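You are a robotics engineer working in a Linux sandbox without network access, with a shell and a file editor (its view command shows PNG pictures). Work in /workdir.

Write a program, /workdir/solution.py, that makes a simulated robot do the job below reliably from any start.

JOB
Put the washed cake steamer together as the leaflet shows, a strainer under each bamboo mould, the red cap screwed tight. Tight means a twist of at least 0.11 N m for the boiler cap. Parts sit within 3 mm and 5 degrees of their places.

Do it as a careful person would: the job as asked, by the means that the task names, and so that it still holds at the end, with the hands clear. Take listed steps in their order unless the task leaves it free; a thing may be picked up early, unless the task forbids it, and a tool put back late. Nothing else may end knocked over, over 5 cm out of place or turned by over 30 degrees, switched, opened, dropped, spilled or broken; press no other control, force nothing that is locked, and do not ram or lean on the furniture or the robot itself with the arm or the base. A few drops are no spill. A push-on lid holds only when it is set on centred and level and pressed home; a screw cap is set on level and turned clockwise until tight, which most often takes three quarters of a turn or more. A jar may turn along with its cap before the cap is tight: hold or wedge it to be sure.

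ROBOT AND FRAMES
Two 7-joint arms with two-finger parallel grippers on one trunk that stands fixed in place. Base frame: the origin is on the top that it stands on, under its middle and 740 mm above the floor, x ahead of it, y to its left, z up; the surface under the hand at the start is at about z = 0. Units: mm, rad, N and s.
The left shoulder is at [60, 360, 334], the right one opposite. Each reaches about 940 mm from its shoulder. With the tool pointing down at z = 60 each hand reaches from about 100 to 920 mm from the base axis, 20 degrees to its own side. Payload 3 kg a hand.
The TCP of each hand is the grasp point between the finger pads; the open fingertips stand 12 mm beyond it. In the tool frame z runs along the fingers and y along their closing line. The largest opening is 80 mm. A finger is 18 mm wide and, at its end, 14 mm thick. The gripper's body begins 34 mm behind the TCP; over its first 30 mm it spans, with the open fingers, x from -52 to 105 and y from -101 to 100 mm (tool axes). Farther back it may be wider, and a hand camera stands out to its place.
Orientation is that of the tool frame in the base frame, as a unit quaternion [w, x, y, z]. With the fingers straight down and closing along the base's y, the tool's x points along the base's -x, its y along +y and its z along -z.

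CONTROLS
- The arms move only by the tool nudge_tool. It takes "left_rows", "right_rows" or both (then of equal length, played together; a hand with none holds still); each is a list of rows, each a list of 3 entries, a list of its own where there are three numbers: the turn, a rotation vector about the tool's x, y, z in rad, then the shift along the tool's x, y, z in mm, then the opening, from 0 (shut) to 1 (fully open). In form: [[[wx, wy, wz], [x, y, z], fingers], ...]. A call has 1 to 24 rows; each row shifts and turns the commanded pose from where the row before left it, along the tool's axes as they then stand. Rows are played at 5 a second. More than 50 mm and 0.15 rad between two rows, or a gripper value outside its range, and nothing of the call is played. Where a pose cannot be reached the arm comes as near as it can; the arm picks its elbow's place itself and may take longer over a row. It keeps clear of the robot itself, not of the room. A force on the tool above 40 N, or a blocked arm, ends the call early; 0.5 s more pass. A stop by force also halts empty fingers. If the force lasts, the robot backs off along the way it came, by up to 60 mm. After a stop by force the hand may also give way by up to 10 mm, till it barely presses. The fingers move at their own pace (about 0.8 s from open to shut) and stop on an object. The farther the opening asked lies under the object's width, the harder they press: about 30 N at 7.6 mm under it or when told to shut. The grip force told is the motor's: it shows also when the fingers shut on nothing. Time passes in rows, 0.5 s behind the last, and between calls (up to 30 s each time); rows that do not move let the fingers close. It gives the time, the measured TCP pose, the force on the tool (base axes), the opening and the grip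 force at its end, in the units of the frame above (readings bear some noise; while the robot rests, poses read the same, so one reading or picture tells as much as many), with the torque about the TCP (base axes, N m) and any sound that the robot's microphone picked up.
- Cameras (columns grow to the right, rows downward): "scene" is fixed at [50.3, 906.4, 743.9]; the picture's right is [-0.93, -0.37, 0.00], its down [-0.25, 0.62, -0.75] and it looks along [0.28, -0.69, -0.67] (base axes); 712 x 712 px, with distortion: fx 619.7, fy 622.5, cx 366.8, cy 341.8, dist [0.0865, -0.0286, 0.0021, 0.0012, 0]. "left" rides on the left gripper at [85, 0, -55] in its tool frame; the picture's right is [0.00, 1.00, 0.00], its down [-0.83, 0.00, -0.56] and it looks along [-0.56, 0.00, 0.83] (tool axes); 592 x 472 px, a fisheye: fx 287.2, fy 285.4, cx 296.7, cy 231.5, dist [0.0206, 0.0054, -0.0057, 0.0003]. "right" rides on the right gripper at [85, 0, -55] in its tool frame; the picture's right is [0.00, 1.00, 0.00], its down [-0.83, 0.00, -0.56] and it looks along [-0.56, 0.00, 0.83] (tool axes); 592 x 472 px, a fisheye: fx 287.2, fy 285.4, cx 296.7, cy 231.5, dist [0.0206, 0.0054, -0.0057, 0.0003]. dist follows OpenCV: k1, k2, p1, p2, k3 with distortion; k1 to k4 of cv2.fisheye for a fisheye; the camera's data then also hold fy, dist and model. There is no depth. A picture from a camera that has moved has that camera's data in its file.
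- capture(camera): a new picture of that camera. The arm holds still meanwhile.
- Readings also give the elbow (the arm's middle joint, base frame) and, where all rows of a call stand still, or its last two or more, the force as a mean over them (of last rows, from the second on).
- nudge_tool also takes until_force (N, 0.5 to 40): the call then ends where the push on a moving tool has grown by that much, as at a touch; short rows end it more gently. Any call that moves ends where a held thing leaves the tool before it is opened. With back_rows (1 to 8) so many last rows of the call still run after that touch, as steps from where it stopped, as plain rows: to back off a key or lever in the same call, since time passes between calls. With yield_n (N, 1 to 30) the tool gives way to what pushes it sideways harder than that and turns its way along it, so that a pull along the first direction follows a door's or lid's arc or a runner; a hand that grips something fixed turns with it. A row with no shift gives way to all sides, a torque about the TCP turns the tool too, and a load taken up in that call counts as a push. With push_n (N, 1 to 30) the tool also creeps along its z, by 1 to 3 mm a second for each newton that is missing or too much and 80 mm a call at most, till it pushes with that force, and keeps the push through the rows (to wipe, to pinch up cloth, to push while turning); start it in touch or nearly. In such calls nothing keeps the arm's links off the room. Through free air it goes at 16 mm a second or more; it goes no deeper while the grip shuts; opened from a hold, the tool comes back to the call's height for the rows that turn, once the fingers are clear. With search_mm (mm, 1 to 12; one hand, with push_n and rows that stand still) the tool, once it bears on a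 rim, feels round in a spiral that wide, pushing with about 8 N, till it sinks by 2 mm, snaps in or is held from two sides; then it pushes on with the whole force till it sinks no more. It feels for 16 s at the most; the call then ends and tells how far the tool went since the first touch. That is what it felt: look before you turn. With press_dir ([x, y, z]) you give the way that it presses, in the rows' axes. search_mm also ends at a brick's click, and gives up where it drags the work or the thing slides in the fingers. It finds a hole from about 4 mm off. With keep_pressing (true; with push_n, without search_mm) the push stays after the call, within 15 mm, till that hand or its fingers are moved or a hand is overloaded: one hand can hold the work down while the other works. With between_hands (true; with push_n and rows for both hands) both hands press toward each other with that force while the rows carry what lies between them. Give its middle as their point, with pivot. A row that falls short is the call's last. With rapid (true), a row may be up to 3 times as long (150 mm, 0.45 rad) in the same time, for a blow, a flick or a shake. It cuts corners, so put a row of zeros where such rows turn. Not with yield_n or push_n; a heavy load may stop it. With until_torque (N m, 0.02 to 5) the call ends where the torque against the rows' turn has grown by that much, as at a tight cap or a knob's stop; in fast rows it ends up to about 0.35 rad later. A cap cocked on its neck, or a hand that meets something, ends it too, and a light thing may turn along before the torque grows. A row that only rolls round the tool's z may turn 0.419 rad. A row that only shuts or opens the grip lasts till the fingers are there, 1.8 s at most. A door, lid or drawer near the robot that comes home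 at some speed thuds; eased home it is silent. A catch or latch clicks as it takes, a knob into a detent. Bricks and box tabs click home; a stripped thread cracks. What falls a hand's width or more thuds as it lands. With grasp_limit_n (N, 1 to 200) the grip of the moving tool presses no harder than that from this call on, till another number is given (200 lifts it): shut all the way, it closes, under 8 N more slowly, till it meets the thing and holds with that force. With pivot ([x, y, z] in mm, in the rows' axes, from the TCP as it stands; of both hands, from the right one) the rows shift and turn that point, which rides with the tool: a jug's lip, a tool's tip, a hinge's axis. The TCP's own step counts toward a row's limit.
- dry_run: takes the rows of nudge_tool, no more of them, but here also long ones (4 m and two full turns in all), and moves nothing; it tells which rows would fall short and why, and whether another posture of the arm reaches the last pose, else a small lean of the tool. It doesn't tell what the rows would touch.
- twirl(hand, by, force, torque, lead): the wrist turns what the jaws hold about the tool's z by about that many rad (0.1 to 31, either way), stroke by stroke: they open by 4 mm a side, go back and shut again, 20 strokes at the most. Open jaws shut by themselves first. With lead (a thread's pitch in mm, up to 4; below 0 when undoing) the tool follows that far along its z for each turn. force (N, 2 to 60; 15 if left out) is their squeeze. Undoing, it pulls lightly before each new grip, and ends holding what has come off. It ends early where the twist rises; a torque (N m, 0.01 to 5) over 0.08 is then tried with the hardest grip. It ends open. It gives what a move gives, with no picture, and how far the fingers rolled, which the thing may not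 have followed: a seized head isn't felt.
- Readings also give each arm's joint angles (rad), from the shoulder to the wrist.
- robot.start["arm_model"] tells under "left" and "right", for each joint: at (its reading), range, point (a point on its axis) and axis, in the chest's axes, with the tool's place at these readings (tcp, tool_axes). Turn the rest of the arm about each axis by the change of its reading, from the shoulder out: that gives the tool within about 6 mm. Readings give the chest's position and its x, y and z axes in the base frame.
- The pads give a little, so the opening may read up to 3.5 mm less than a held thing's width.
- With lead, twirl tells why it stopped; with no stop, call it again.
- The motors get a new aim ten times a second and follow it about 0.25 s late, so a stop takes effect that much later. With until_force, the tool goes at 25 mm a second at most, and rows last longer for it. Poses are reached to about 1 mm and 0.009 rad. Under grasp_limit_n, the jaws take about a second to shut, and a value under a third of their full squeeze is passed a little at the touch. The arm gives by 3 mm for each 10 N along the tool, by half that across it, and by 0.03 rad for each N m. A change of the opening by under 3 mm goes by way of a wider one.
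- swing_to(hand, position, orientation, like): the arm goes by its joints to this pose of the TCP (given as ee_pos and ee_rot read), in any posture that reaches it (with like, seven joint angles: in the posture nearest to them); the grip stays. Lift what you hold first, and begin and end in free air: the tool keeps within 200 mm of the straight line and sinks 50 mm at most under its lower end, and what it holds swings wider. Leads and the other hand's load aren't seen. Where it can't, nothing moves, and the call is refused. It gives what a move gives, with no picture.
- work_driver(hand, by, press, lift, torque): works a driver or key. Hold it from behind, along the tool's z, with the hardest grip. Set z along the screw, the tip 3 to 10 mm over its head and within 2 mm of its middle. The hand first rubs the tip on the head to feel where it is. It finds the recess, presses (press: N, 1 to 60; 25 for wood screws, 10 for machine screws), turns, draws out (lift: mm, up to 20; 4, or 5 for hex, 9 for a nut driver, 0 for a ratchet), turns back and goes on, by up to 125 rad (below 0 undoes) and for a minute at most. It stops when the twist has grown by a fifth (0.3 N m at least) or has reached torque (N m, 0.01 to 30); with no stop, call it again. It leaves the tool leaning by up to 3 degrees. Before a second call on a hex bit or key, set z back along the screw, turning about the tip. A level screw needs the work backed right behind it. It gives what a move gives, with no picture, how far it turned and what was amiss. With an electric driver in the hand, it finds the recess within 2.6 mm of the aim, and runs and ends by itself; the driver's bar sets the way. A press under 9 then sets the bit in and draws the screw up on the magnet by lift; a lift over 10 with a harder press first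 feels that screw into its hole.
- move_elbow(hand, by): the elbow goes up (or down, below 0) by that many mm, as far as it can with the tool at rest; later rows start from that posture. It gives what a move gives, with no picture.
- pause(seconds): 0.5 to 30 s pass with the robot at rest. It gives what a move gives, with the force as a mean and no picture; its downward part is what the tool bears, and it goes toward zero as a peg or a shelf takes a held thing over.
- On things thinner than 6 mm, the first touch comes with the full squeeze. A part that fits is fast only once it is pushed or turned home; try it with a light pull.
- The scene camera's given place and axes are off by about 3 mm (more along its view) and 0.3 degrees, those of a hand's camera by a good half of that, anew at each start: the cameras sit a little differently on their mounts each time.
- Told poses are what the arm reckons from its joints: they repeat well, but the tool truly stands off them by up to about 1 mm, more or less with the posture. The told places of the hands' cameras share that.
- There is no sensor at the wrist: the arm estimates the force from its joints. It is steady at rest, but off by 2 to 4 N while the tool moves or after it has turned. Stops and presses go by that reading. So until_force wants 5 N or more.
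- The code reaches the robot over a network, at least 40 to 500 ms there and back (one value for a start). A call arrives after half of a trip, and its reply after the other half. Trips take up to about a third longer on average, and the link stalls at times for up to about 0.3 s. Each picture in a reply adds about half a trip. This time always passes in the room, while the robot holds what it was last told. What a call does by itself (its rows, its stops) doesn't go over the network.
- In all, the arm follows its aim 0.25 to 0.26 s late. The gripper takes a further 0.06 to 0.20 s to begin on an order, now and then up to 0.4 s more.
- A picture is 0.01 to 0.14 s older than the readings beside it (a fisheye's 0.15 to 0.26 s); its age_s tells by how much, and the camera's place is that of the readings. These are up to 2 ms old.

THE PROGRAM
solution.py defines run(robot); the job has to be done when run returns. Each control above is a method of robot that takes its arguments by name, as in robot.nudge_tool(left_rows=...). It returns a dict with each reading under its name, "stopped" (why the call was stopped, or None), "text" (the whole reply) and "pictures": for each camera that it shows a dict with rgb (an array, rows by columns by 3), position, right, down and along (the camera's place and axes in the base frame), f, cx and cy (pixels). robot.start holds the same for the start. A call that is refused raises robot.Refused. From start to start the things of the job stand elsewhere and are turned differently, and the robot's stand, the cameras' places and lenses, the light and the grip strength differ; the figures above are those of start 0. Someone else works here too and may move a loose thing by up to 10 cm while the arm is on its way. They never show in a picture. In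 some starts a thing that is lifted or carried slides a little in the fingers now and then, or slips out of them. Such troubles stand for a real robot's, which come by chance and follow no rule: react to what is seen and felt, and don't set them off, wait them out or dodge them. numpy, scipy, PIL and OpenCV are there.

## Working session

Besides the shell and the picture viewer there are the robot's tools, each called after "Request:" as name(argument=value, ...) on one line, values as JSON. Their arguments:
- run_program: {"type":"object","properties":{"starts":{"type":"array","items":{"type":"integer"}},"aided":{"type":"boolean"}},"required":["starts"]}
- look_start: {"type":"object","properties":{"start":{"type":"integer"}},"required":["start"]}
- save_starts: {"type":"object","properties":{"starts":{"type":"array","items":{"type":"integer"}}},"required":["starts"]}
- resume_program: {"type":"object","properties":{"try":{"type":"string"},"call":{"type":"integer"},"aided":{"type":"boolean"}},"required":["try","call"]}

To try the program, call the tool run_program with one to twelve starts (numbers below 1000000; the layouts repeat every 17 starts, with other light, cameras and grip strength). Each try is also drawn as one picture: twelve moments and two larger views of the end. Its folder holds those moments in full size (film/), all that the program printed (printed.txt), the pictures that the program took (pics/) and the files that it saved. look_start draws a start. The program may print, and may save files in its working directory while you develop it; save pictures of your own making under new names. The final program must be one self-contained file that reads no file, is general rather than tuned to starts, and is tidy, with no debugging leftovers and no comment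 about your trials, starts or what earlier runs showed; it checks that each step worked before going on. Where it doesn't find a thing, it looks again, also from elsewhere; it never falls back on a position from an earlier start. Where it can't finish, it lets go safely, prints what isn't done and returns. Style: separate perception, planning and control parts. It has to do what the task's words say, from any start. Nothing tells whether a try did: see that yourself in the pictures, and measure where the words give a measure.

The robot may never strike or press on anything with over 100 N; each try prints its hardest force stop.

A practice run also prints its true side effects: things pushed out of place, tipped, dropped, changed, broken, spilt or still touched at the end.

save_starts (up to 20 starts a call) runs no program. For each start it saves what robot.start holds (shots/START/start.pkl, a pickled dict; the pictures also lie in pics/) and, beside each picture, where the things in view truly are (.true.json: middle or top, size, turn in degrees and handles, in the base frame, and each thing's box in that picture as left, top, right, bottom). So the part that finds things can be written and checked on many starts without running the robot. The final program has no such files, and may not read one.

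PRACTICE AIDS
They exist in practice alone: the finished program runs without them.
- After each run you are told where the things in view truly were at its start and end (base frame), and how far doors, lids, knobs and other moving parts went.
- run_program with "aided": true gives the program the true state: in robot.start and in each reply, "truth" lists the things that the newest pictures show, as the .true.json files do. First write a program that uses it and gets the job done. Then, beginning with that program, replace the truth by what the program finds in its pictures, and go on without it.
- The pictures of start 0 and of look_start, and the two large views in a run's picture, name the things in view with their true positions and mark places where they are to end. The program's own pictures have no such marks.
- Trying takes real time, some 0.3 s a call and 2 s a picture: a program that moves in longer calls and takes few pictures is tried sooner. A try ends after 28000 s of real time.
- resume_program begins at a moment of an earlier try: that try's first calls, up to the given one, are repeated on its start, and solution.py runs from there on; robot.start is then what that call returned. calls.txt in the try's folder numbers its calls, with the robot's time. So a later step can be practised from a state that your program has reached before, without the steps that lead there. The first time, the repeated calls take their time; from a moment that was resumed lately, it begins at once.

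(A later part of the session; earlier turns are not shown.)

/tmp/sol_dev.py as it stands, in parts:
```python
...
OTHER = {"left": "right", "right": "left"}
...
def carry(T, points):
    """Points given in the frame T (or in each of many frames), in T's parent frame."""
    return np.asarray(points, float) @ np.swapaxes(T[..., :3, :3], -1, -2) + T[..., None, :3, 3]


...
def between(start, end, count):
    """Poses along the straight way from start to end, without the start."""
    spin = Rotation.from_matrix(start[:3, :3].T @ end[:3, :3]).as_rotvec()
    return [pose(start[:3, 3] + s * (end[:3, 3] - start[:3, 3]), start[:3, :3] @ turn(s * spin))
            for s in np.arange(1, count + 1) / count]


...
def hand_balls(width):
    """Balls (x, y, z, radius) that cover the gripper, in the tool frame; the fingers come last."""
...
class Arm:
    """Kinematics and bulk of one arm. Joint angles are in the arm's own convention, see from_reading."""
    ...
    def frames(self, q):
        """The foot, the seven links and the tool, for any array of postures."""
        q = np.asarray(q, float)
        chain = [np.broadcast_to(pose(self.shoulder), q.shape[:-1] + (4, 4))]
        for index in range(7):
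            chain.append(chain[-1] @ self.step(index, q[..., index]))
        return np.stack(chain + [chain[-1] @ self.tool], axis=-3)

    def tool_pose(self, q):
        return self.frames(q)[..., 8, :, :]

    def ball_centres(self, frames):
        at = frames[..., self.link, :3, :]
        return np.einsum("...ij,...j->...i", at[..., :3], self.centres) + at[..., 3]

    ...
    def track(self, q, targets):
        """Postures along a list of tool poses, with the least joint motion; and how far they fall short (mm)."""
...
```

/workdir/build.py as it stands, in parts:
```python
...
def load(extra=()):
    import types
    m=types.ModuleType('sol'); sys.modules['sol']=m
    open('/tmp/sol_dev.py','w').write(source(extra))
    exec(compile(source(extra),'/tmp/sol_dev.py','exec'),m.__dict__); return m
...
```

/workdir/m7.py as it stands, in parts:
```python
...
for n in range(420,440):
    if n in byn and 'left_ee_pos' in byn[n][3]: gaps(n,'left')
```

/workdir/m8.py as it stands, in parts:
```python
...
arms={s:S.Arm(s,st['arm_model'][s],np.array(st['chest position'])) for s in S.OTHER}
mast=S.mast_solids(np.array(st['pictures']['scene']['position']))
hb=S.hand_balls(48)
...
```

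Request:
run_program(starts=[4], aided=true)

```text
start 4: the program ran to its end; ended at 1242 s after 496 calls; force stops 0; side effects: none; picture: runs/011_start4/film.png
truly, at the start (base frame, mm): nozzle plate middle [376.0, 348.0, 26.0], turned -171.0 degrees; steam strainer middle [300.0, 206.0, 14.0], turned -138.0 degrees; bamboo mould middle [282.0, -437.0, 42.0], turned -7.0 degrees; steam strainer middle [216.0, 349.0, 14.0], turned -34.0 degrees; bamboo mould middle [395.0, -383.0, 42.0], turned -115.0 degrees; steam strainer middle [175.0, 413.0, 14.0], turned -78.0 degrees; bamboo mould middle [379.0, -177.0, 42.0], turned 155.0 degrees; steam strainer middle [189.0, -57.0, 10.0], turned 23.0 degrees; bamboo mould middle [199.0, -234.0, 42.0], turned 174.0 degrees; boiler cap middle [327.0, -268.0, 13.0], turned 167.0 degrees; steamer leaflet middle [638.0, 30.0, 133.0], turned -89.0 degrees; steamer boiler middle [335.0, 25.0, 57.0], turned -90.0 degrees; mould tray middle [326.0, -307.0, 7.0], turned -93.0 degrees
truly, at the end (base frame, mm): nozzle plate middle [376.0, 348.0, 26.0], turned -171.0 degrees; steam strainer middle [300.0, 206.0, 14.0], turned -138.0 degrees; bamboo mould middle [282.0, -437.0, 42.0], turned -7.0 degrees; steam strainer middle [216.0, 349.0, 14.0], turned -34.0 degrees; bamboo mould middle [395.0, -383.0, 42.0], turned -115.0 degrees; steam strainer middle [175.0, 413.0, 14.0], turned -78.0 degrees; bamboo mould middle [379.0, -177.0, 42.0], turned 155.0 degrees; steam strainer middle [189.0, -57.0, 10.0], turned 23.0 degrees; bamboo mould middle [199.0, -234.0, 42.0], turned 174.0 degrees; boiler cap middle [327.0, -268.0, 13.0], turned 167.0 degrees; mould tray middle [326.0, -307.0, 7.0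], turned -93.0 degrees; steamer boiler middle [335.0, 25.0, 57.0], turned -90.0 degrees; steamer leaflet middle [638.0, 30.0, 133.0], turned -89.0 degrees
her arm; short by 10.0 mm and 0.0 rad)']
95 left [ 172.7 -157.8  273.6] ['left hand out of reach, approached as far as the arm can: row 9 (row 9: the arm would meet the other arm; short by 9.0 mm and 0.0 rad)']
96 left [ 193.7 -190.4  327.9] ['left hand out of reach, approached as far as the arm can: row 12 (row 12: the arm would meet the other arm; short by 5.0 mm and 0.0 rad)']
97 left [ 213.6 -208.3  304.5] ['left hand out of reach, approached as far as the arm can: row 10 (row 10: the arm would meet the other arm; short by 8.0 mm and 0.0 rad)']
98 left [ 227.4 -253.9  311.8] ['left hand out of reach, approached as far as the arm can: row 16 (row 16: the arm would meet the other arm; short by 10.0 mm and 0.0 rad)']
99 left [ 202.9 -206.4  250.5] ['left hand out of reach, approached as far as the arm can: row 12 (row 12: the arm would meet the other arm; short by 6.0 mm and 0.0 rad)']
100 left [ 218.8 -331.   207.1] ['left hand out of reach, approached as far as the arm can: row 18 (row 18: the arm would meet the other arm; short by 10.0 mm and 0.0 rad)']
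101 left [ 210.6 -221.4  311. ] ['left hand out of reach, approached as far as the arm can: row 13 (row 13: the arm would meet the other arm; short by 10.0 mm and 0.0 rad)']
102 left [ 195.7 -271.5  167.8] ['left hand out of reach, approached as far as the arm can: row 16 (row 16: the arm would meet the other arm; short by 10.0 mm and 0.0 rad)']
103 left [ 226.5 -249.9  301.8] ['left hand out of reach, approached as far as the arm can: row 13 (row 13: the arm would meet the other arm; short by 10.0 mm and 0.0 rad)']
104 left [ 216.4 -300.3  226.4] ['left hand out of reach, approached as far as the arm can: row 16 (row 16: the arm would meet the other arm; short by 6.0 mm and 0.0 rad)']
105 left [ 185.8 -248.1  272.1] ['left hand out of reach, approached as far as the arm can: row 20 (row 20: the arm would meet the other arm; short by 10.0 mm and 0.0 rad)']
106 left [ 155.4 -185.7  243.6] ['left hand out of reach, approached as far as the arm can: row 17 (row 17: the arm would meet the other arm; short by 10.0 mm and 0.0 rad)']
107 left [ 221.6 -287.7  196.6] []
108 left [ 240.1 -309.8  207.8] ['left hand out of reach, approached as far as the arm can: row 12 (row 12: the arm would meet the other arm; short by 10.0 mm and 0.0 rad)']
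109 left [ 232.  -337.5  170.1] ['left hand out of reach, approached as far as the arm can: row 15 (row 15: the arm would meet the other arm; short by 10.0 mm and 0.0 rad)']
```

```bash
cd /workdir && export OMP_NUM_THREADS=1 OPENBLAS_NUM_THREADS=1 && cat > m9.py <<'EOF'
import pickle, numpy as np, build, re,sys
np.set_printoptions(precision=0,suppress=True,linewidth=200)
S=build.load()
st=pickle.load(open('shots/4/start.pkl','rb'))
arms={s:S.Arm(s,st['arm_model'][s],np.array(st['chest position'])) for s in S.OTHER}
hb=S.hand_balls(48)
def balls(side,q):
    a=arms[side]; fr=a.frames(q)
    c=np.vstack([a.ball_centres(fr),S.carry(fr[8],hb[:,:3])]); r=np.append(a.radii,hb[:,3])
    l=np.append(a.link,np.where(np.arange(len(hb))>=len(hb)-16,10,np.where(hb[:,0]>40,9,8)))
    return c,r,l
for side,q,qo,why,dry,q0,T,d in pickle.load(open(sys.argv[1],'rb')):
    if not why: continue
    c,r,l=balls(side,q); co,ro,lo=balls(S.OTHER[side],qo)
    D=S.cdist(c,co)-r[:,None]-ro
    Do=S.cdist(c,c)-r[:,None]-r
    def top(D,la,lb,ok):
        res=[(D[np.ix_(la==a,lb==b)].min(),a,b) for a in set(la) for b in set(lb) if ok(a,b)]
        return ' '.join('%d-%d:%.0f'%(a,b,g) for g,a,b in sorted(res)[:4])
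    pred,_=arms[side].track(q0,S.between(T,arms[side].tool_pose(q),12))
    print(side[0],re.search(r'meet ([^;]*)',why[0])[1][:16] if 'meet' in why[0] else why[0][-60:],'| other',top(D,l,lo,lambda a,b:a>1),'| own',top(Do,l,l,lambda a,b:(a>=8 and b<=4) or (a>=5 and b<=2)),'| q4 %.2f dq %.2f'%(q[3],np.abs(pred[-1]-q).max()))
EOF
python3 m9.py runs/011_start4/probe.pkl; grep -c "skip" runs/011_start4/printed.txt; grep -v "^[0-9]* [lr]" runs/011_start4/printed.txt | cut -c1-60 | sed 's/^[0-9]* //' | sort | uniq -c
```

```text
l the robot's body | other 2-2:479 8-2:487 7-2:504 10-2:537 | own 8-1:11 10-1:28 8-2:34 10-2:56 | q4 -3.03 dq 0.41
l the robot's body | other 6-2:312 6-3:363 7-2:364 8-2:379 | own 8-1:16 8-2:25 10-1:39 9-1:44 | q4 -3.03 dq 0.10
l the robot's body | other 5-2:436 5-3:469 2-2:474 6-2:475 | own 8-1:11 8-2:17 10-1:48 9-1:60 | q4 -3.03 dq 0.11
l the robot's body | other 3-2:356 4-3:370 4-2:383 2-2:387 | own 8-2:19 9-2:22 7-2:37 8-1:47 | q4 -3.04 dq 2.07
l the robot's body | other 6-2:402 5-2:406 8-2:411 7-2:438 | own 9-2:6 9-1:39 10-1:53 8-2:59 | q4 -2.97 dq 0.53
l the robot's body | other 3-2:380 4-3:388 3-3:389 3-8:404 | own 9-2:12 8-1:51 5-2:59 6-2:62 | q4 -3.03 dq 0.89
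l the robot's body | other 3-3:465 2-2:468 3-2:488 4-3:526 | own 9-2:14 9-1:34 10-1:65 5-2:65 | q4 -3.03 dq 0.23
l the robot's body | other 3-3:456 2-2:463 3-2:464 3-4:530 | own 9-2:7 9-1:7 8-1:23 10-1:26 | q4 -3.02 dq 0.48
l the robot's body | other 8-2:388 10-2:439 5-3:447 7-2:449 | own 8-1:13 9-2:14 8-2:32 10-2:33 | q4 -3.01 dq 0.34
r the other arm | other 7-2:4 8-2:10 8-1:32 6-2:32 | own 5-2:172 5-1:292 8-4:307 6-2:349 | q4 -2.09 dq 0.01
r the other arm | other 5-2:24 6-2:46 6-1:54 7-2:72 | own 5-2:209 8-4:243 9-4:293 10-4:316 | q4 -1.46 dq 1.11
r the other arm | other 8-1:7 8-2:10 6-2:29 7-2:39 | own 5-2:185 5-1:317 8-4:319 9-4:351 | q4 -1.90 dq 0.01
r the other arm | other 8-2:16 8-1:35 7-2:43 10-2:66 | own 5-2:188 5-1:328 8-4:333 6-2:376 | q4 -1.86 dq 0.02
r the other arm | other 7-2:2 8-2:5 8-1:22 5-2:31 | own 5-2:194 8-4:326 5-1:337 6-2:385 | q4 -1.77 dq 0.44
r the other arm | other 6-2:8 5-2:19 6-3:21 8-2:26 | own 5-2:208 8-4:253 10-4:342 9-4:345 | q4 -1.49 dq 0.86
r the other arm | other 8-2:17 7-2:76 10-2:80 8-1:90 | own 5-2:164 5-1:289 6-2:310 8-4:324 | q4 -2.17 dq 0.02
r the other arm | other 9-2:24 8-2:30 8-1:35 10-2:55 | own 5-2:205 8-4:271 9-4:282 10-4:337 | q4 -1.55 dq 0.02
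r the other arm | other 9-2:19 9-1:76 8-2:90 10-2:96 | own 5-2:191 8-4:266 5-1:335 10-4:358 | q4 -1.82 dq 0.01
r the other arm | other 8-2:15 8-1:24 7-2:25 5-2:31 | own 5-2:194 8-4:315 5-1:328 6-2:385 | q4 -1.76 dq 0.07
r the other arm | other 8-1:5 5-2:17 9-2:29 8-2:36 | own 5-2:214 8-4:281 9-4:286 10-4:347 | q4 -1.27 dq 0.49
l the robot's body | other 8-2:391 5-3:424 5-2:439 10-2:440 | own 10-2:11 8-1:18 8-2:26 10-1:36 | q4 -2.92 dq 0.28
l the robot's body | other 2-2:467 8-2:505 5-2:510 5-3:517 | own 9-1:8 9-2:22 5-2:65 8-1:75 | q4 -3.03 dq 0.52
l the robot's body | other 6-2:384 6-3:402 5-2:403 5-3:428 | own 8-2:2 8-1:16 10-1:30 10-2:40 | q4 -3.00 dq 0.02
l the robot's body | other 8-2:451 7-2:469 10-2:501 2-2:507 | own 8-1:12 10-1:43 7-1:58 8-2:60 | q4 -3.03 dq 0.26
l the robot's body | other 9-2:369 5-2:389 5-3:398 8-2:412 | own 8-2:4 7-2:40 10-2:56 5-2:61 | q4 -3.03 dq 0.03
l the robot's body | other 3-2:295 3-3:340 4-2:367 4-3:371 | own 8-2:8 9-2:23 9-1:24 10-2:40 | q4 -3.03 dq 0.20
l the robot's body | other 8-2:406 6-2:418 7-2:438 5-2:444 | own 9-2:-0 5-2:53 9-1:58 6-2:71 | q4 -3.03 dq 0.00
l the robot's body | other 9-2:382 6-3:437 7-2:443 6-2:445 | own 8-2:4 8-1:11 10-2:21 10-1:41 | q4 -3.03 dq 0.22
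l the robot's body | other 9-2:415 5-2:448 5-3:451 6-3:462 | own 8-2:2 8-1:10 10-1:43 10-2:43 | q4 -3.03 dq 0.49
r the other arm | other 10-1:15 8-1:16 5-2:25 7-2:33 | own 5-2:211 8-4:248 10-4:336 9-4:345 | q4 -1.40 dq 0.92
r the other arm | other 8-2:20 7-2:25 6-2:76 10-2:98 | own 5-2:154 5-1:250 8-4:253 8-2:266 | q4 -2.29 dq 0.07
r the other arm | other 9-1:4 9-2:20 5-2:28 7-2:64 | own 5-2:204 8-4:281 5-1:358 10-4:374 | q4 -1.58 dq 0.77
r the other arm | other 8-2:16 10-2:72 5-2:75 8-1:79 | own 5-2:184 9-4:298 5-1:303 8-4:336 | q4 -1.92 dq 0.04
r the other arm | other 5-2:25 7-1:28 8-1:30 7-2:40 | own 5-2:207 8-4:268 10-4:357 5-1:365 | q4 -1.51 dq 0.28
r the other arm | other 8-1:15 8-2:23 5-2:27 7-2:59 | own 5-2:204 8-4:310 9-4:332 5-1:356 | q4 -1.59 dq 0.05
r the other arm | other 8-1:11 6-2:11 7-2:18 8-2:27 | own 5-2:190 8-4:284 5-1:330 9-4:373 | q4 -1.84 dq 0.53
r the other arm | other 6-2:7 5-2:15 7-2:31 6-3:37 | own 5-2:207 8-4:253 9-4:281 10-4:321 | q4 -1.50 dq 0.97
r the other arm | other 6-2:32 5-2:33 7-2:45 6-1:50 | own 5-2:204 9-4:237 8-4:273 10-4:317 | q4 -1.58 dq 0.99
r the other arm | other 8-2:11 7-2:38 10-2:64 8-1:68 | own 5-2:194 8-4:316 5-1:340 10-4:371 | q4 -1.78 dq 0.00
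r the other arm | other 8-2:16 8-1:29 10-1:30 5-2:34 | own 5-2:202 8-4:279 5-1:354 9-4:359 | q4 -1.61 dq 0.96
r the other arm | other 9-2:15 9-1:29 8-2:45 10-2:50 | own 5-2:198 8-4:281 5-1:346 9-4:363 | q4 -1.70 dq 0.01
r the other arm | other 8-2:0 7-2:14 8-1:50 7-1:59 | own 5-2:198 8-4:319 5-1:348 10-4:374 | q4 -1.71 dq 0.02
r the other arm | other 8-2:20 7-2:60 10-2:70 8-1:92 | own 5-2:151 5-1:244 6-2:269 8-4:290 | q4 -2.31 dq 0.04
r the other arm | other 8-2:11 7-2:44 10-2:48 5-2:67 | own 5-2:174 5-1:301 8-4:320 9-4:346 | q4 -2.05 dq 0.01
r the other arm | other 8-2:10 7-2:17 8-1:19 7-1:26 | own 5-2:209 8-4:266 9-4:292 10-4:338 | q4 -1.44 dq 1.31
r the other arm | other 5-2:28 6-2:39 8-2:48 7-2:49 | own 5-2:208 9-4:239 8-4:270 10-4:316 | q4 -1.48 dq 1.24
r the other arm | other 9-2:8 9-1:30 5-2:56 7-2:71 | own 5-2:193 8-4:281 5-1:333 9-4:372 | q4 -1.78 dq 0.01
r the other arm | other 8-1:12 8-2:13 5-2:22 7-2:24 | own 5-2:204 8-4:321 5-1:353 10-4:387 | q4 -1.57 dq 0.07
r the other arm | other 8-2:11 6-2:19 7-2:30 5-2:33 | own 9-4:183 5-2:206 8-4:260 10-4:283 | q4 -1.53 dq 1.34
r the other arm | other 8-2:8 8-1:20 10-2:44 7-2:60 | own 5-2:211 8-4:263 10-4:322 8-3:354 | q4 -1.40 dq 0.01
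r the other arm | other 8-2:5 8-1:12 7-2:18 7-1:24 | own 5-2:212 8-4:318 5-1:375 10-4:378 | q4 -1.36 dq 0.03
r the other arm | other 9-2:23 8-2:52 10-2:72 7-2:74 | own 5-2:171 8-4:278 5-1:300 6-2:325 | q4 -2.10 dq 0.02
r the other arm | other 9-2:24 8-2:54 10-2:64 8-1:66 | own 5-2:194 8-4:266 9-4:328 5-1:336 | q4 -1.78 dq 0.00
r the other arm | other 9-2:23 8-2:36 10-2:56 8-1:67 | own 5-2:178 8-4:273 5-1:314 6-2:344 | q4 -2.00 dq 0.01
r the other arm | other 7-2:4 8-2:8 6-2:35 8-1:48 | own 5-2:168 5-1:287 8-4:293 6-2:328 | q4 -2.13 dq 0.00
r the other arm | other 8-2:4 6-2:17 7-2:26 5-2:33 | own 9-4:193 5-2:206 8-4:253 10-4:281 | q4 -1.52 dq 0.73
r the other arm | other 8-2:6 7-2:36 10-1:53 8-1:56 | own 5-2:186 8-4:281 5-1:326 9-4:364 | q4 -1.89 dq 0.00
r the other arm | other 8-2:10 7-2:44 10-2:45 8-1:65 | own 5-2:175 8-4:305 5-1:307 6-2:338 | q4 -2.05 dq 0.01
r the other arm | other 9-2:5 7-2:71 5-2:79 8-2:79 | own 5-2:164 5-1:287 8-4:296 6-2:311 | q4 -2.18 dq 0.02
r the other arm | other 8-2:22 10-2:27 8-1:62 10-1:71 | own 5-2:188 8-4:279 5-1:322 9-4:363 | q4 -1.86 dq 0.02
r the other arm | other 9-2:9 8-1:22 8-2:43 10-1:52 | own 5-2:210 8-4:262 9-4:300 10-4:337 | q4 -1.42 dq 0.02
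r the other arm | other 9-2:13 8-2:43 9-1:46 10-2:61 | own 5-2:176 5-1:304 8-4:324 6-2:335 | q4 -2.04 dq 0.01
r the other arm | other 8-2:7 8-1:28 5-2:29 7-2:51 | own 5-2:185 5-1:313 8-4:337 9-4:340 | q4 -1.92 dq 0.22
r the other arm | other 10-2:10 8-1:13 8-2:16 9-2:24 | own 5-2:211 8-4:237 9-4:302 10-4:313 | q4 -1.40 dq 0.02
r the other arm | other 7-2:20 6-2:21 8-2:26 5-2:44 | own 5-2:197 9-4:240 8-4:298 9-3:329 | q4 -1.71 dq 0.01
r the other arm | other 6-2:23 7-2:33 8-2:66 6-1:99 | own 5-2:173 9-4:285 8-4:287 5-1:301 | q4 -2.08 dq 0.02
r the other arm | other 8-1:10 8-2:21 7-2:24 5-2:28 | own 5-2:212 8-4:284 10-4:335 9-4:368 | q4 -1.36 dq 0.53
r the other arm | other 7-2:-3 8-2:5 6-2:19 8-1:40 | own 5-2:160 5-1:265 8-4:295 6-2:318 | q4 -2.21 dq 0.05
r the other arm | other 9-2:2 9-1:46 5-2:49 8-1:60 | own 5-2:202 8-4:270 5-1:352 9-4:354 | q4 -1.63 dq 0.00
r the other arm | other 5-2:32 6-2:50 7-2:64 7-1:68 | own 5-2:211 8-4:244 10-4:330 9-4:338 | q4 -1.40 dq 1.11
r the other arm | other 8-2:18 10-2:42 7-2:68 8-1:97 | own 5-2:166 5-1:291 6-2:316 9-4:328 | q4 -2.16 dq 0.03
l the other arm | other 9-2:18 10-2:61 8-2:65 9-1:84 | own 5-2:180 8-4:281 5-1:316 6-2:350 | q4 -1.98 dq 0.03
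l the other arm | other 8-2:18 10-2:66 5-3:71 8-1:75 | own 9-4:169 5-2:214 9-3:245 8-4:250 | q4 -1.23 dq 0.08
l the other arm | other 8-2:13 7-2:63 10-2:63 8-1:80 | own 5-2:176 5-1:309 9-4:333 6-2:338 | q4 -2.04 dq 0.03
l the other arm | other 9-2:10 9-1:30 8-1:65 10-1:68 | own 5-2:214 8-4:253 9-4:313 10-4:333 | q4 -1.23 dq 0.00
l the other arm | other 8-2:5 8-1:22 5-2:32 7-2:52 | own 5-2:203 9-4:286 8-4:307 5-1:353 | q4 -1.61 dq 0.97
l the other arm | other 8-2:15 7-2:42 10-2:69 8-1:88 | own 5-2:182 8-4:262 5-1:321 10-4:338 | q4 -1.95 dq 0.01
l the other arm | other 8-2:27 10-2:65 7-2:69 9-2:89 | own 5-2:181 8-4:309 5-1:320 6-2:349 | q4 -1.96 dq 0.03
l the other arm | other 8-2:15 5-2:57 8-1:61 10-2:65 | own 9-4:181 5-2:215 9-3:256 8-4:260 | q4 -1.20 dq 0.00
l the other arm | other 8-2:17 10-2:63 7-2:64 8-1:75 | own 5-2:165 5-1:291 6-2:311 8-4:333 | q4 -2.16 dq 0.02
l the other arm | other 7-2:29 8-2:31 6-2:54 8-1:64 | own 5-2:173 8-4:276 5-1:305 6-2:333 | q4 -2.06 dq 0.01
l the other arm | other 8-2:0 7-2:4 8-1:25 6-2:56 | own 5-2:182 5-1:313 8-4:321 6-2:367 | q4 -1.95 dq 0.05
l the other arm | other 8-2:22 10-2:63 7-2:76 9-2:98 | own 5-2:172 5-1:304 6-2:323 8-4:335 | q4 -2.09 dq 0.05
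l the other arm | other 8-1:13 7-2:27 5-2:30 8-2:31 | own 5-2:194 8-4:289 5-1:337 10-4:376 | q4 -1.77 dq 0.62
l the other arm | other 8-2:15 8-1:54 10-2:64 7-2:85 | own 5-2:178 5-1:307 8-4:318 9-4:332 | q4 -2.00 dq 0.01
l the other arm | other 8-2:5 8-1:9 7-2:17 7-1:19 | own 5-2:215 8-4:283 10-4:333 9-4:365 | q4 -1.22 dq 0.00
l the other arm | other 8-2:16 7-2:36 6-2:52 10-2:64 | own 5-2:192 8-4:283 9-4:306 5-1:338 | q4 -1.80 dq 0.02
l the other arm | other 8-2:11 7-2:33 10-2:57 8-1:59 | own 5-2:190 8-4:246 10-4:328 5-1:335 | q4 -1.83 dq 0.00
l the other arm | other 8-2:15 5-2:27 8-1:34 7-2:59 | own 5-2:187 5-1:315 8-4:332 9-4:340 | q4 -1.89 dq 0.04
l the other arm | other 8-1:12 5-2:21 7-2:23 8-2:24 | own 5-2:188 5-1:317 8-4:331 6-2:374 | q4 -1.87 dq 0.14
6
      7 no way
      4 skip None
      2 skip joint 2, 4 at its end (1 is at the shoulder)
```

```bash
cd /workdir && cat sheet.py geo.py && cat > logs.py <<'EOF'
import pickle,cv2,numpy as np
def load(run):
    """Pictures of a logged run: list of dicts with n, tag, pic, side, width, tool reading, truth."""
    L=pickle.load(open(f'/workdir/runs/{run}/log.pkl','rb')); last=L[0][3]; out=[]
    for n,name,kw,r,tag in L:
        if 'left_ee_pos' in r: last=r
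        for cam,p in r.get('pictures',{}).items():
            p=dict(p,rgb=cv2.imdecode(p['rgb'],cv2.IMREAD_UNCHANGED))
            out.append(dict(n=n,tag='/'.join(tag[-5:-2]),pic=p,cam=cam,reading=last,truth=r.get('truth')))
    return L[0][3],out
def sheet(imgs,labels,cols,fn,scale=1.0):
    imgs=[cv2.resize(i,None,fx=scale,fy=scale,interpolation=cv2.INTER_AREA) if scale!=1 else i for i in imgs]
    h=max(i.shape[0] for i in imgs); w=max(i.shape[1] for i in imgs); rows=-(-len(imgs)//cols)
    S=np.zeros((rows*h,cols*w,3),np.uint8)
    for k,(i,l) in enumerate(zip(imgs,labels)):
        if i.ndim==2: i=np.dstack([i]*3)
        y,x=k//cols*h,k%cols*w; S[y:y+i.shape[0],x:x+i.shape[1]]=i
        cv2.putText(S,str(l),(x+3,y+13),0,0.45,(0,0,0),3); cv2.putText(S,str(l),(x+3,y+13),0,0.45,(255,255,0),1)
    cv2.imwrite(fn,S[...,::-1])
EOF
python3 - <<'EOF'
import logs
st,P=logs.load('009_start4')
print([(p['n'],p['tag'].split('/')[-2:],p['cam'][0]) for p in P][:48])
Q=[p for p in P if p['cam']!='scene'][2:14]
logs.sheet([p['pic']['rgb'] for p in Q],['%d %s'%(p['n'],p['tag']) for p in Q],3,'my/a1.png')
EOF
```

```text
import cv2, numpy as np
def sheet(ims, path, cols=3, scale=1.0, labels=None):
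    out=[]
    H=max(i.shape[0] for i in ims); W=max(i.shape[1] for i in ims)
    for k,im in enumerate(ims):
        c=np.zeros((H,W,3),np.uint8); 
        if im.ndim==2: im=np.dstack([im]*3)
        c[:im.shape[0],:im.shape[1]]=im
        if scale!=1: c=cv2.resize(c,None,fx=scale,fy=scale,interpolation=cv2.INTER_CUBIC if scale>1 else cv2.INTER_AREA)
        cv2.putText(c,str(k if labels is None else labels[k]),(5,18),0,0.55,(255,255,0),2)
        out.append(c)
    while len(out)%cols: out.append(np.zeros_like(out[0]))
    cv2.imwrite(path,np.vstack([np.hstack(out[k:k+cols]) for k in range(0,len(out),cols)])[:,:,::-1])
import numpy as np, cv2, pickle
from sheet import sheet
class Cam:
    def __init__(s,p):
        s.rgb=p['rgb']; s.pos=np.array(p['position'],float)
        R=np.array([p['right'],p['down'],p['along']],float); u,_,v=np.linalg.svd(R); s.R=u@v
        s.f=np.array([p['f'],p.get('fy',p['f'])]); s.c=np.array([p['cx'],p['cy']]); s.d=np.array(p['dist'],float); s.fish=p['model']=='fisheye'
    def proj(s,P):
        q=(np.asarray(P,float)-s.pos)@s.R.T
        x,y,z=q[...,0],q[...,1],q[...,2]
        if s.fish:
            r=np.hypot(x,y)+1e-9; t=np.arctan2(r,z); k=s.d
            td=t*(1+k[0]*t**2+k[1]*t**4+k[2]*t**6+k[3]*t**8)
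            return np.stack([x*td/r,y*td/r],-1)*s.f+s.c
        x=x/z;y=y/z; r2=x*x+y*y; k1,k2,p1,p2,k3=s.d
        g=1+k1*r2+k2*r2**2+k3*r2**3
        return np.stack([x*g+2*p1*x*y+p2*(r2+2*x*x),y*g+p1*(r2+2*y*y)+2*p2*x*y],-1)*s.f+s.c
    def ray(s,uv):
        m=(np.asarray(uv,float)-s.c)/s.f
        if s.fish:
            td=np.linalg.norm(m,axis=-1,keepdims=True)+1e-9; t=td.copy(); k=s.d
            for _ in range(8): t=td/(1+k[0]*t**2+k[1]*t**4+k[2]*t**6+k[3]*t**8)
            q=np.concatenate([m/td*np.sin(t),np.cos(t)],-1)
        else:
            n=cv2.undistortPoints(m.reshape(-1,1,2),np.eye(3),s.d).reshape(m.shape)
            q=np.concatenate([n,np.ones_like(n[...,:1])],-1); q/=np.linalg.norm(q,axis=-1,keepdims=True)
        return q@s.R
    def onz(s,uv,z):
        d=s.ray(uv); return s.pos+d*((z-s.pos[2])/d[...,2:3])
    def plane(s,o,ex,ey,w,h,res):
        a=np.arange(0,w,res); b=np.arange(0,h,res)
        P=np.asarray(o,float)+a[None,:,None]*np.asarray(ex,float)+b[:,None,None]*np.asarray(ey,float)
        uv=s.proj(P).astype(np.float32)
        return cv2.remap(s.rgb,uv[...,0],uv[...,1],cv2.INTER_CUBIC)
def tri(cams,uvs):
    A=np.zeros((3,3));b=np.zeros(3)
    for c,uv in zip(cams,uvs):
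        d=c.ray(uv); M=np.eye(3)-np.outer(d,d); A+=M; b+=M@c.pos
    p=np.linalg.solve(A,b)
    return p,[np.round(c.proj(p)-uv,1) for c,uv in zip(cams,uvs)]
def grid(im,res,x0,y0,step=10):
    im=im.copy(); H,W=im.shape[:2]
    for k in np.arange(np.ceil(x0/step)*step,x0+W*res,step):
        u=int(round((k-x0)/res)); ov=im[:,u:u+1]; ov[:]=(ov*0.6+np.array([0,100,100])).astype(np.uint8); cv2.putText(im,'%g'%k,(u+2,12),0,0.4,(255,255,0),1)
    for k in np.arange(np.ceil(y0/step)*step,y0+H*res,step):
        v=int(round((k-y0)/res)); ov=im[v:v+1]; ov[:]=(ov*0.6+np.array([0,100,100])).astype(np.uint8); cv2.putText(im,'%g'%k,(2,v-2),0,0.4,(255,255,0),1)
    return im
[(0, [''], 's'), (0, [''], 'r'), (0, [''], 'l'), (5, ['survey', 'look_over'], 'l'), (7, ['survey', 'look_over'], 'l'), (9, ['survey', 'look_over'], 'l'), (12, ['survey', 'look_over'], 'r'), (17, ['run', 'take'], 'l'), (23, ['put', 'check_load'], 'l'), (25, ['put', 'check_load'], 'l'), (28, ['put', 'check_load'], 'l'), (34, ['run', 'put'], 'l'), (35, ['run', 'screw'], 'l'), (39, ['run', 'screw'], 'l'), (41, ['run', 'screw'], 'l'), (43, ['run', 'screw'], 'l'), (45, ['run', 'screw'], 'l'), (47, ['run', 'screw'], 'l'), (49, ['run', 'screw'], 'l'), (51, ['run', 'screw'], 'l'), (53, ['run', 'look_over'], 'l'), (56, ['run', 'look_over'], 'r'), (59, ['run', 'take'], 'r'), (68, ['put', 'check_load'], 'r'), (71, ['put', 'check_load'], 'r'), (74, ['put', 'check_load'], 'r'), (79, ['run', 'put'], 'r'), (83, ['run', 'take'], 'r'), (92, ['put', 'check_load'], 'r'), (95, ['put', 'check_load'], 'r'), (98, ['put', 'check_load'], 'r'), (103, ['run', 'put'], 'r'), (112, ['run', 'take'], 'r'), (118, ['run', 'recover'], 'r'), (121, ['run', 'recover'], 'r'), (124, ['recover', 'look_over'], 'r'), (126, ['recover', 'look_over'], 'r'),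 (129, ['recover', 'look_over'], 'l'), (140, ['run', 'take'], 'r'), (148, ['run', 'recover'], 'r'), (151, ['run', 'recover'], 'r'), (154, ['recover', 'look_over'], 'r'), (156, ['recover', 'look_over'], 'r'), (159, ['recover', 'look_over'], 'l'), (170, ['run', 'take'], 'r'), (178, ['run', 'recover'], 'r'), (181, ['run', 'recover'], 'r'), (184, ['recover', 'look_over'], 'r')]
```

View /workdir/my/a1.png

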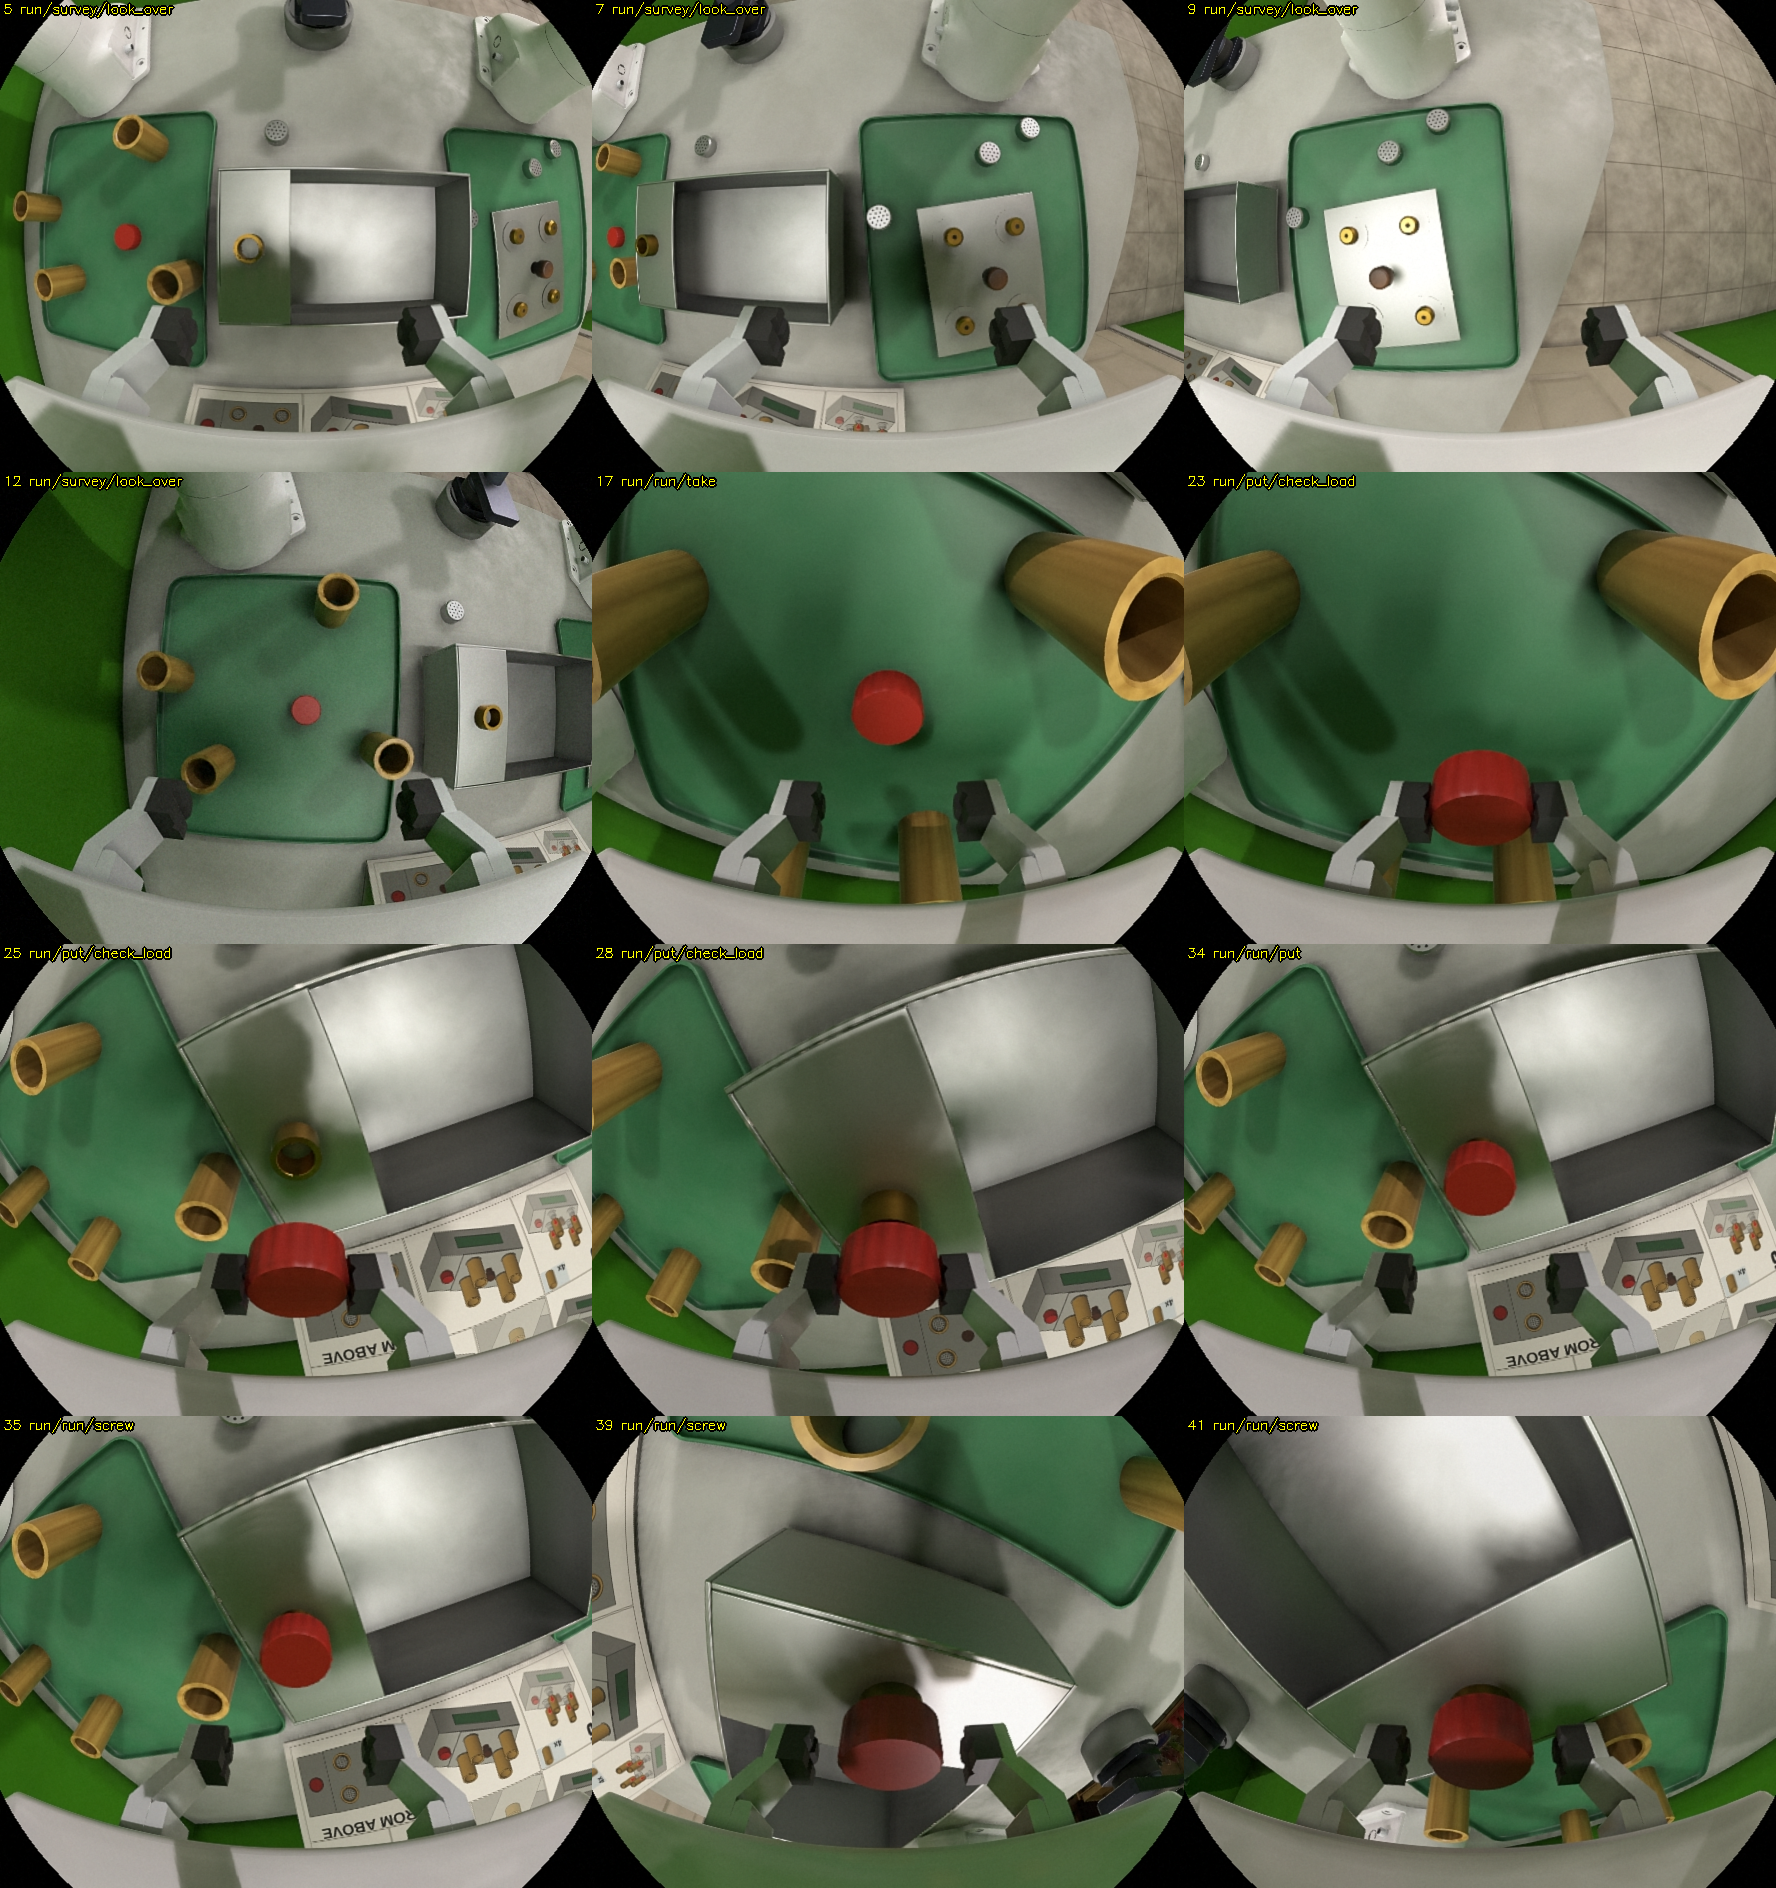

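```bash
cd /workdir && python3 - <<'EOF'
import logs
st,P=logs.load('009_start4')
Q=[p for p in P if p['cam']!='scene'][19:31]
logs.sheet([p['pic']['rgb'] for p in Q],['%d %s'%(p['n'],p['tag']) for p in Q],3,'my/a2.png')
EOF
```

```text
(no output)
```

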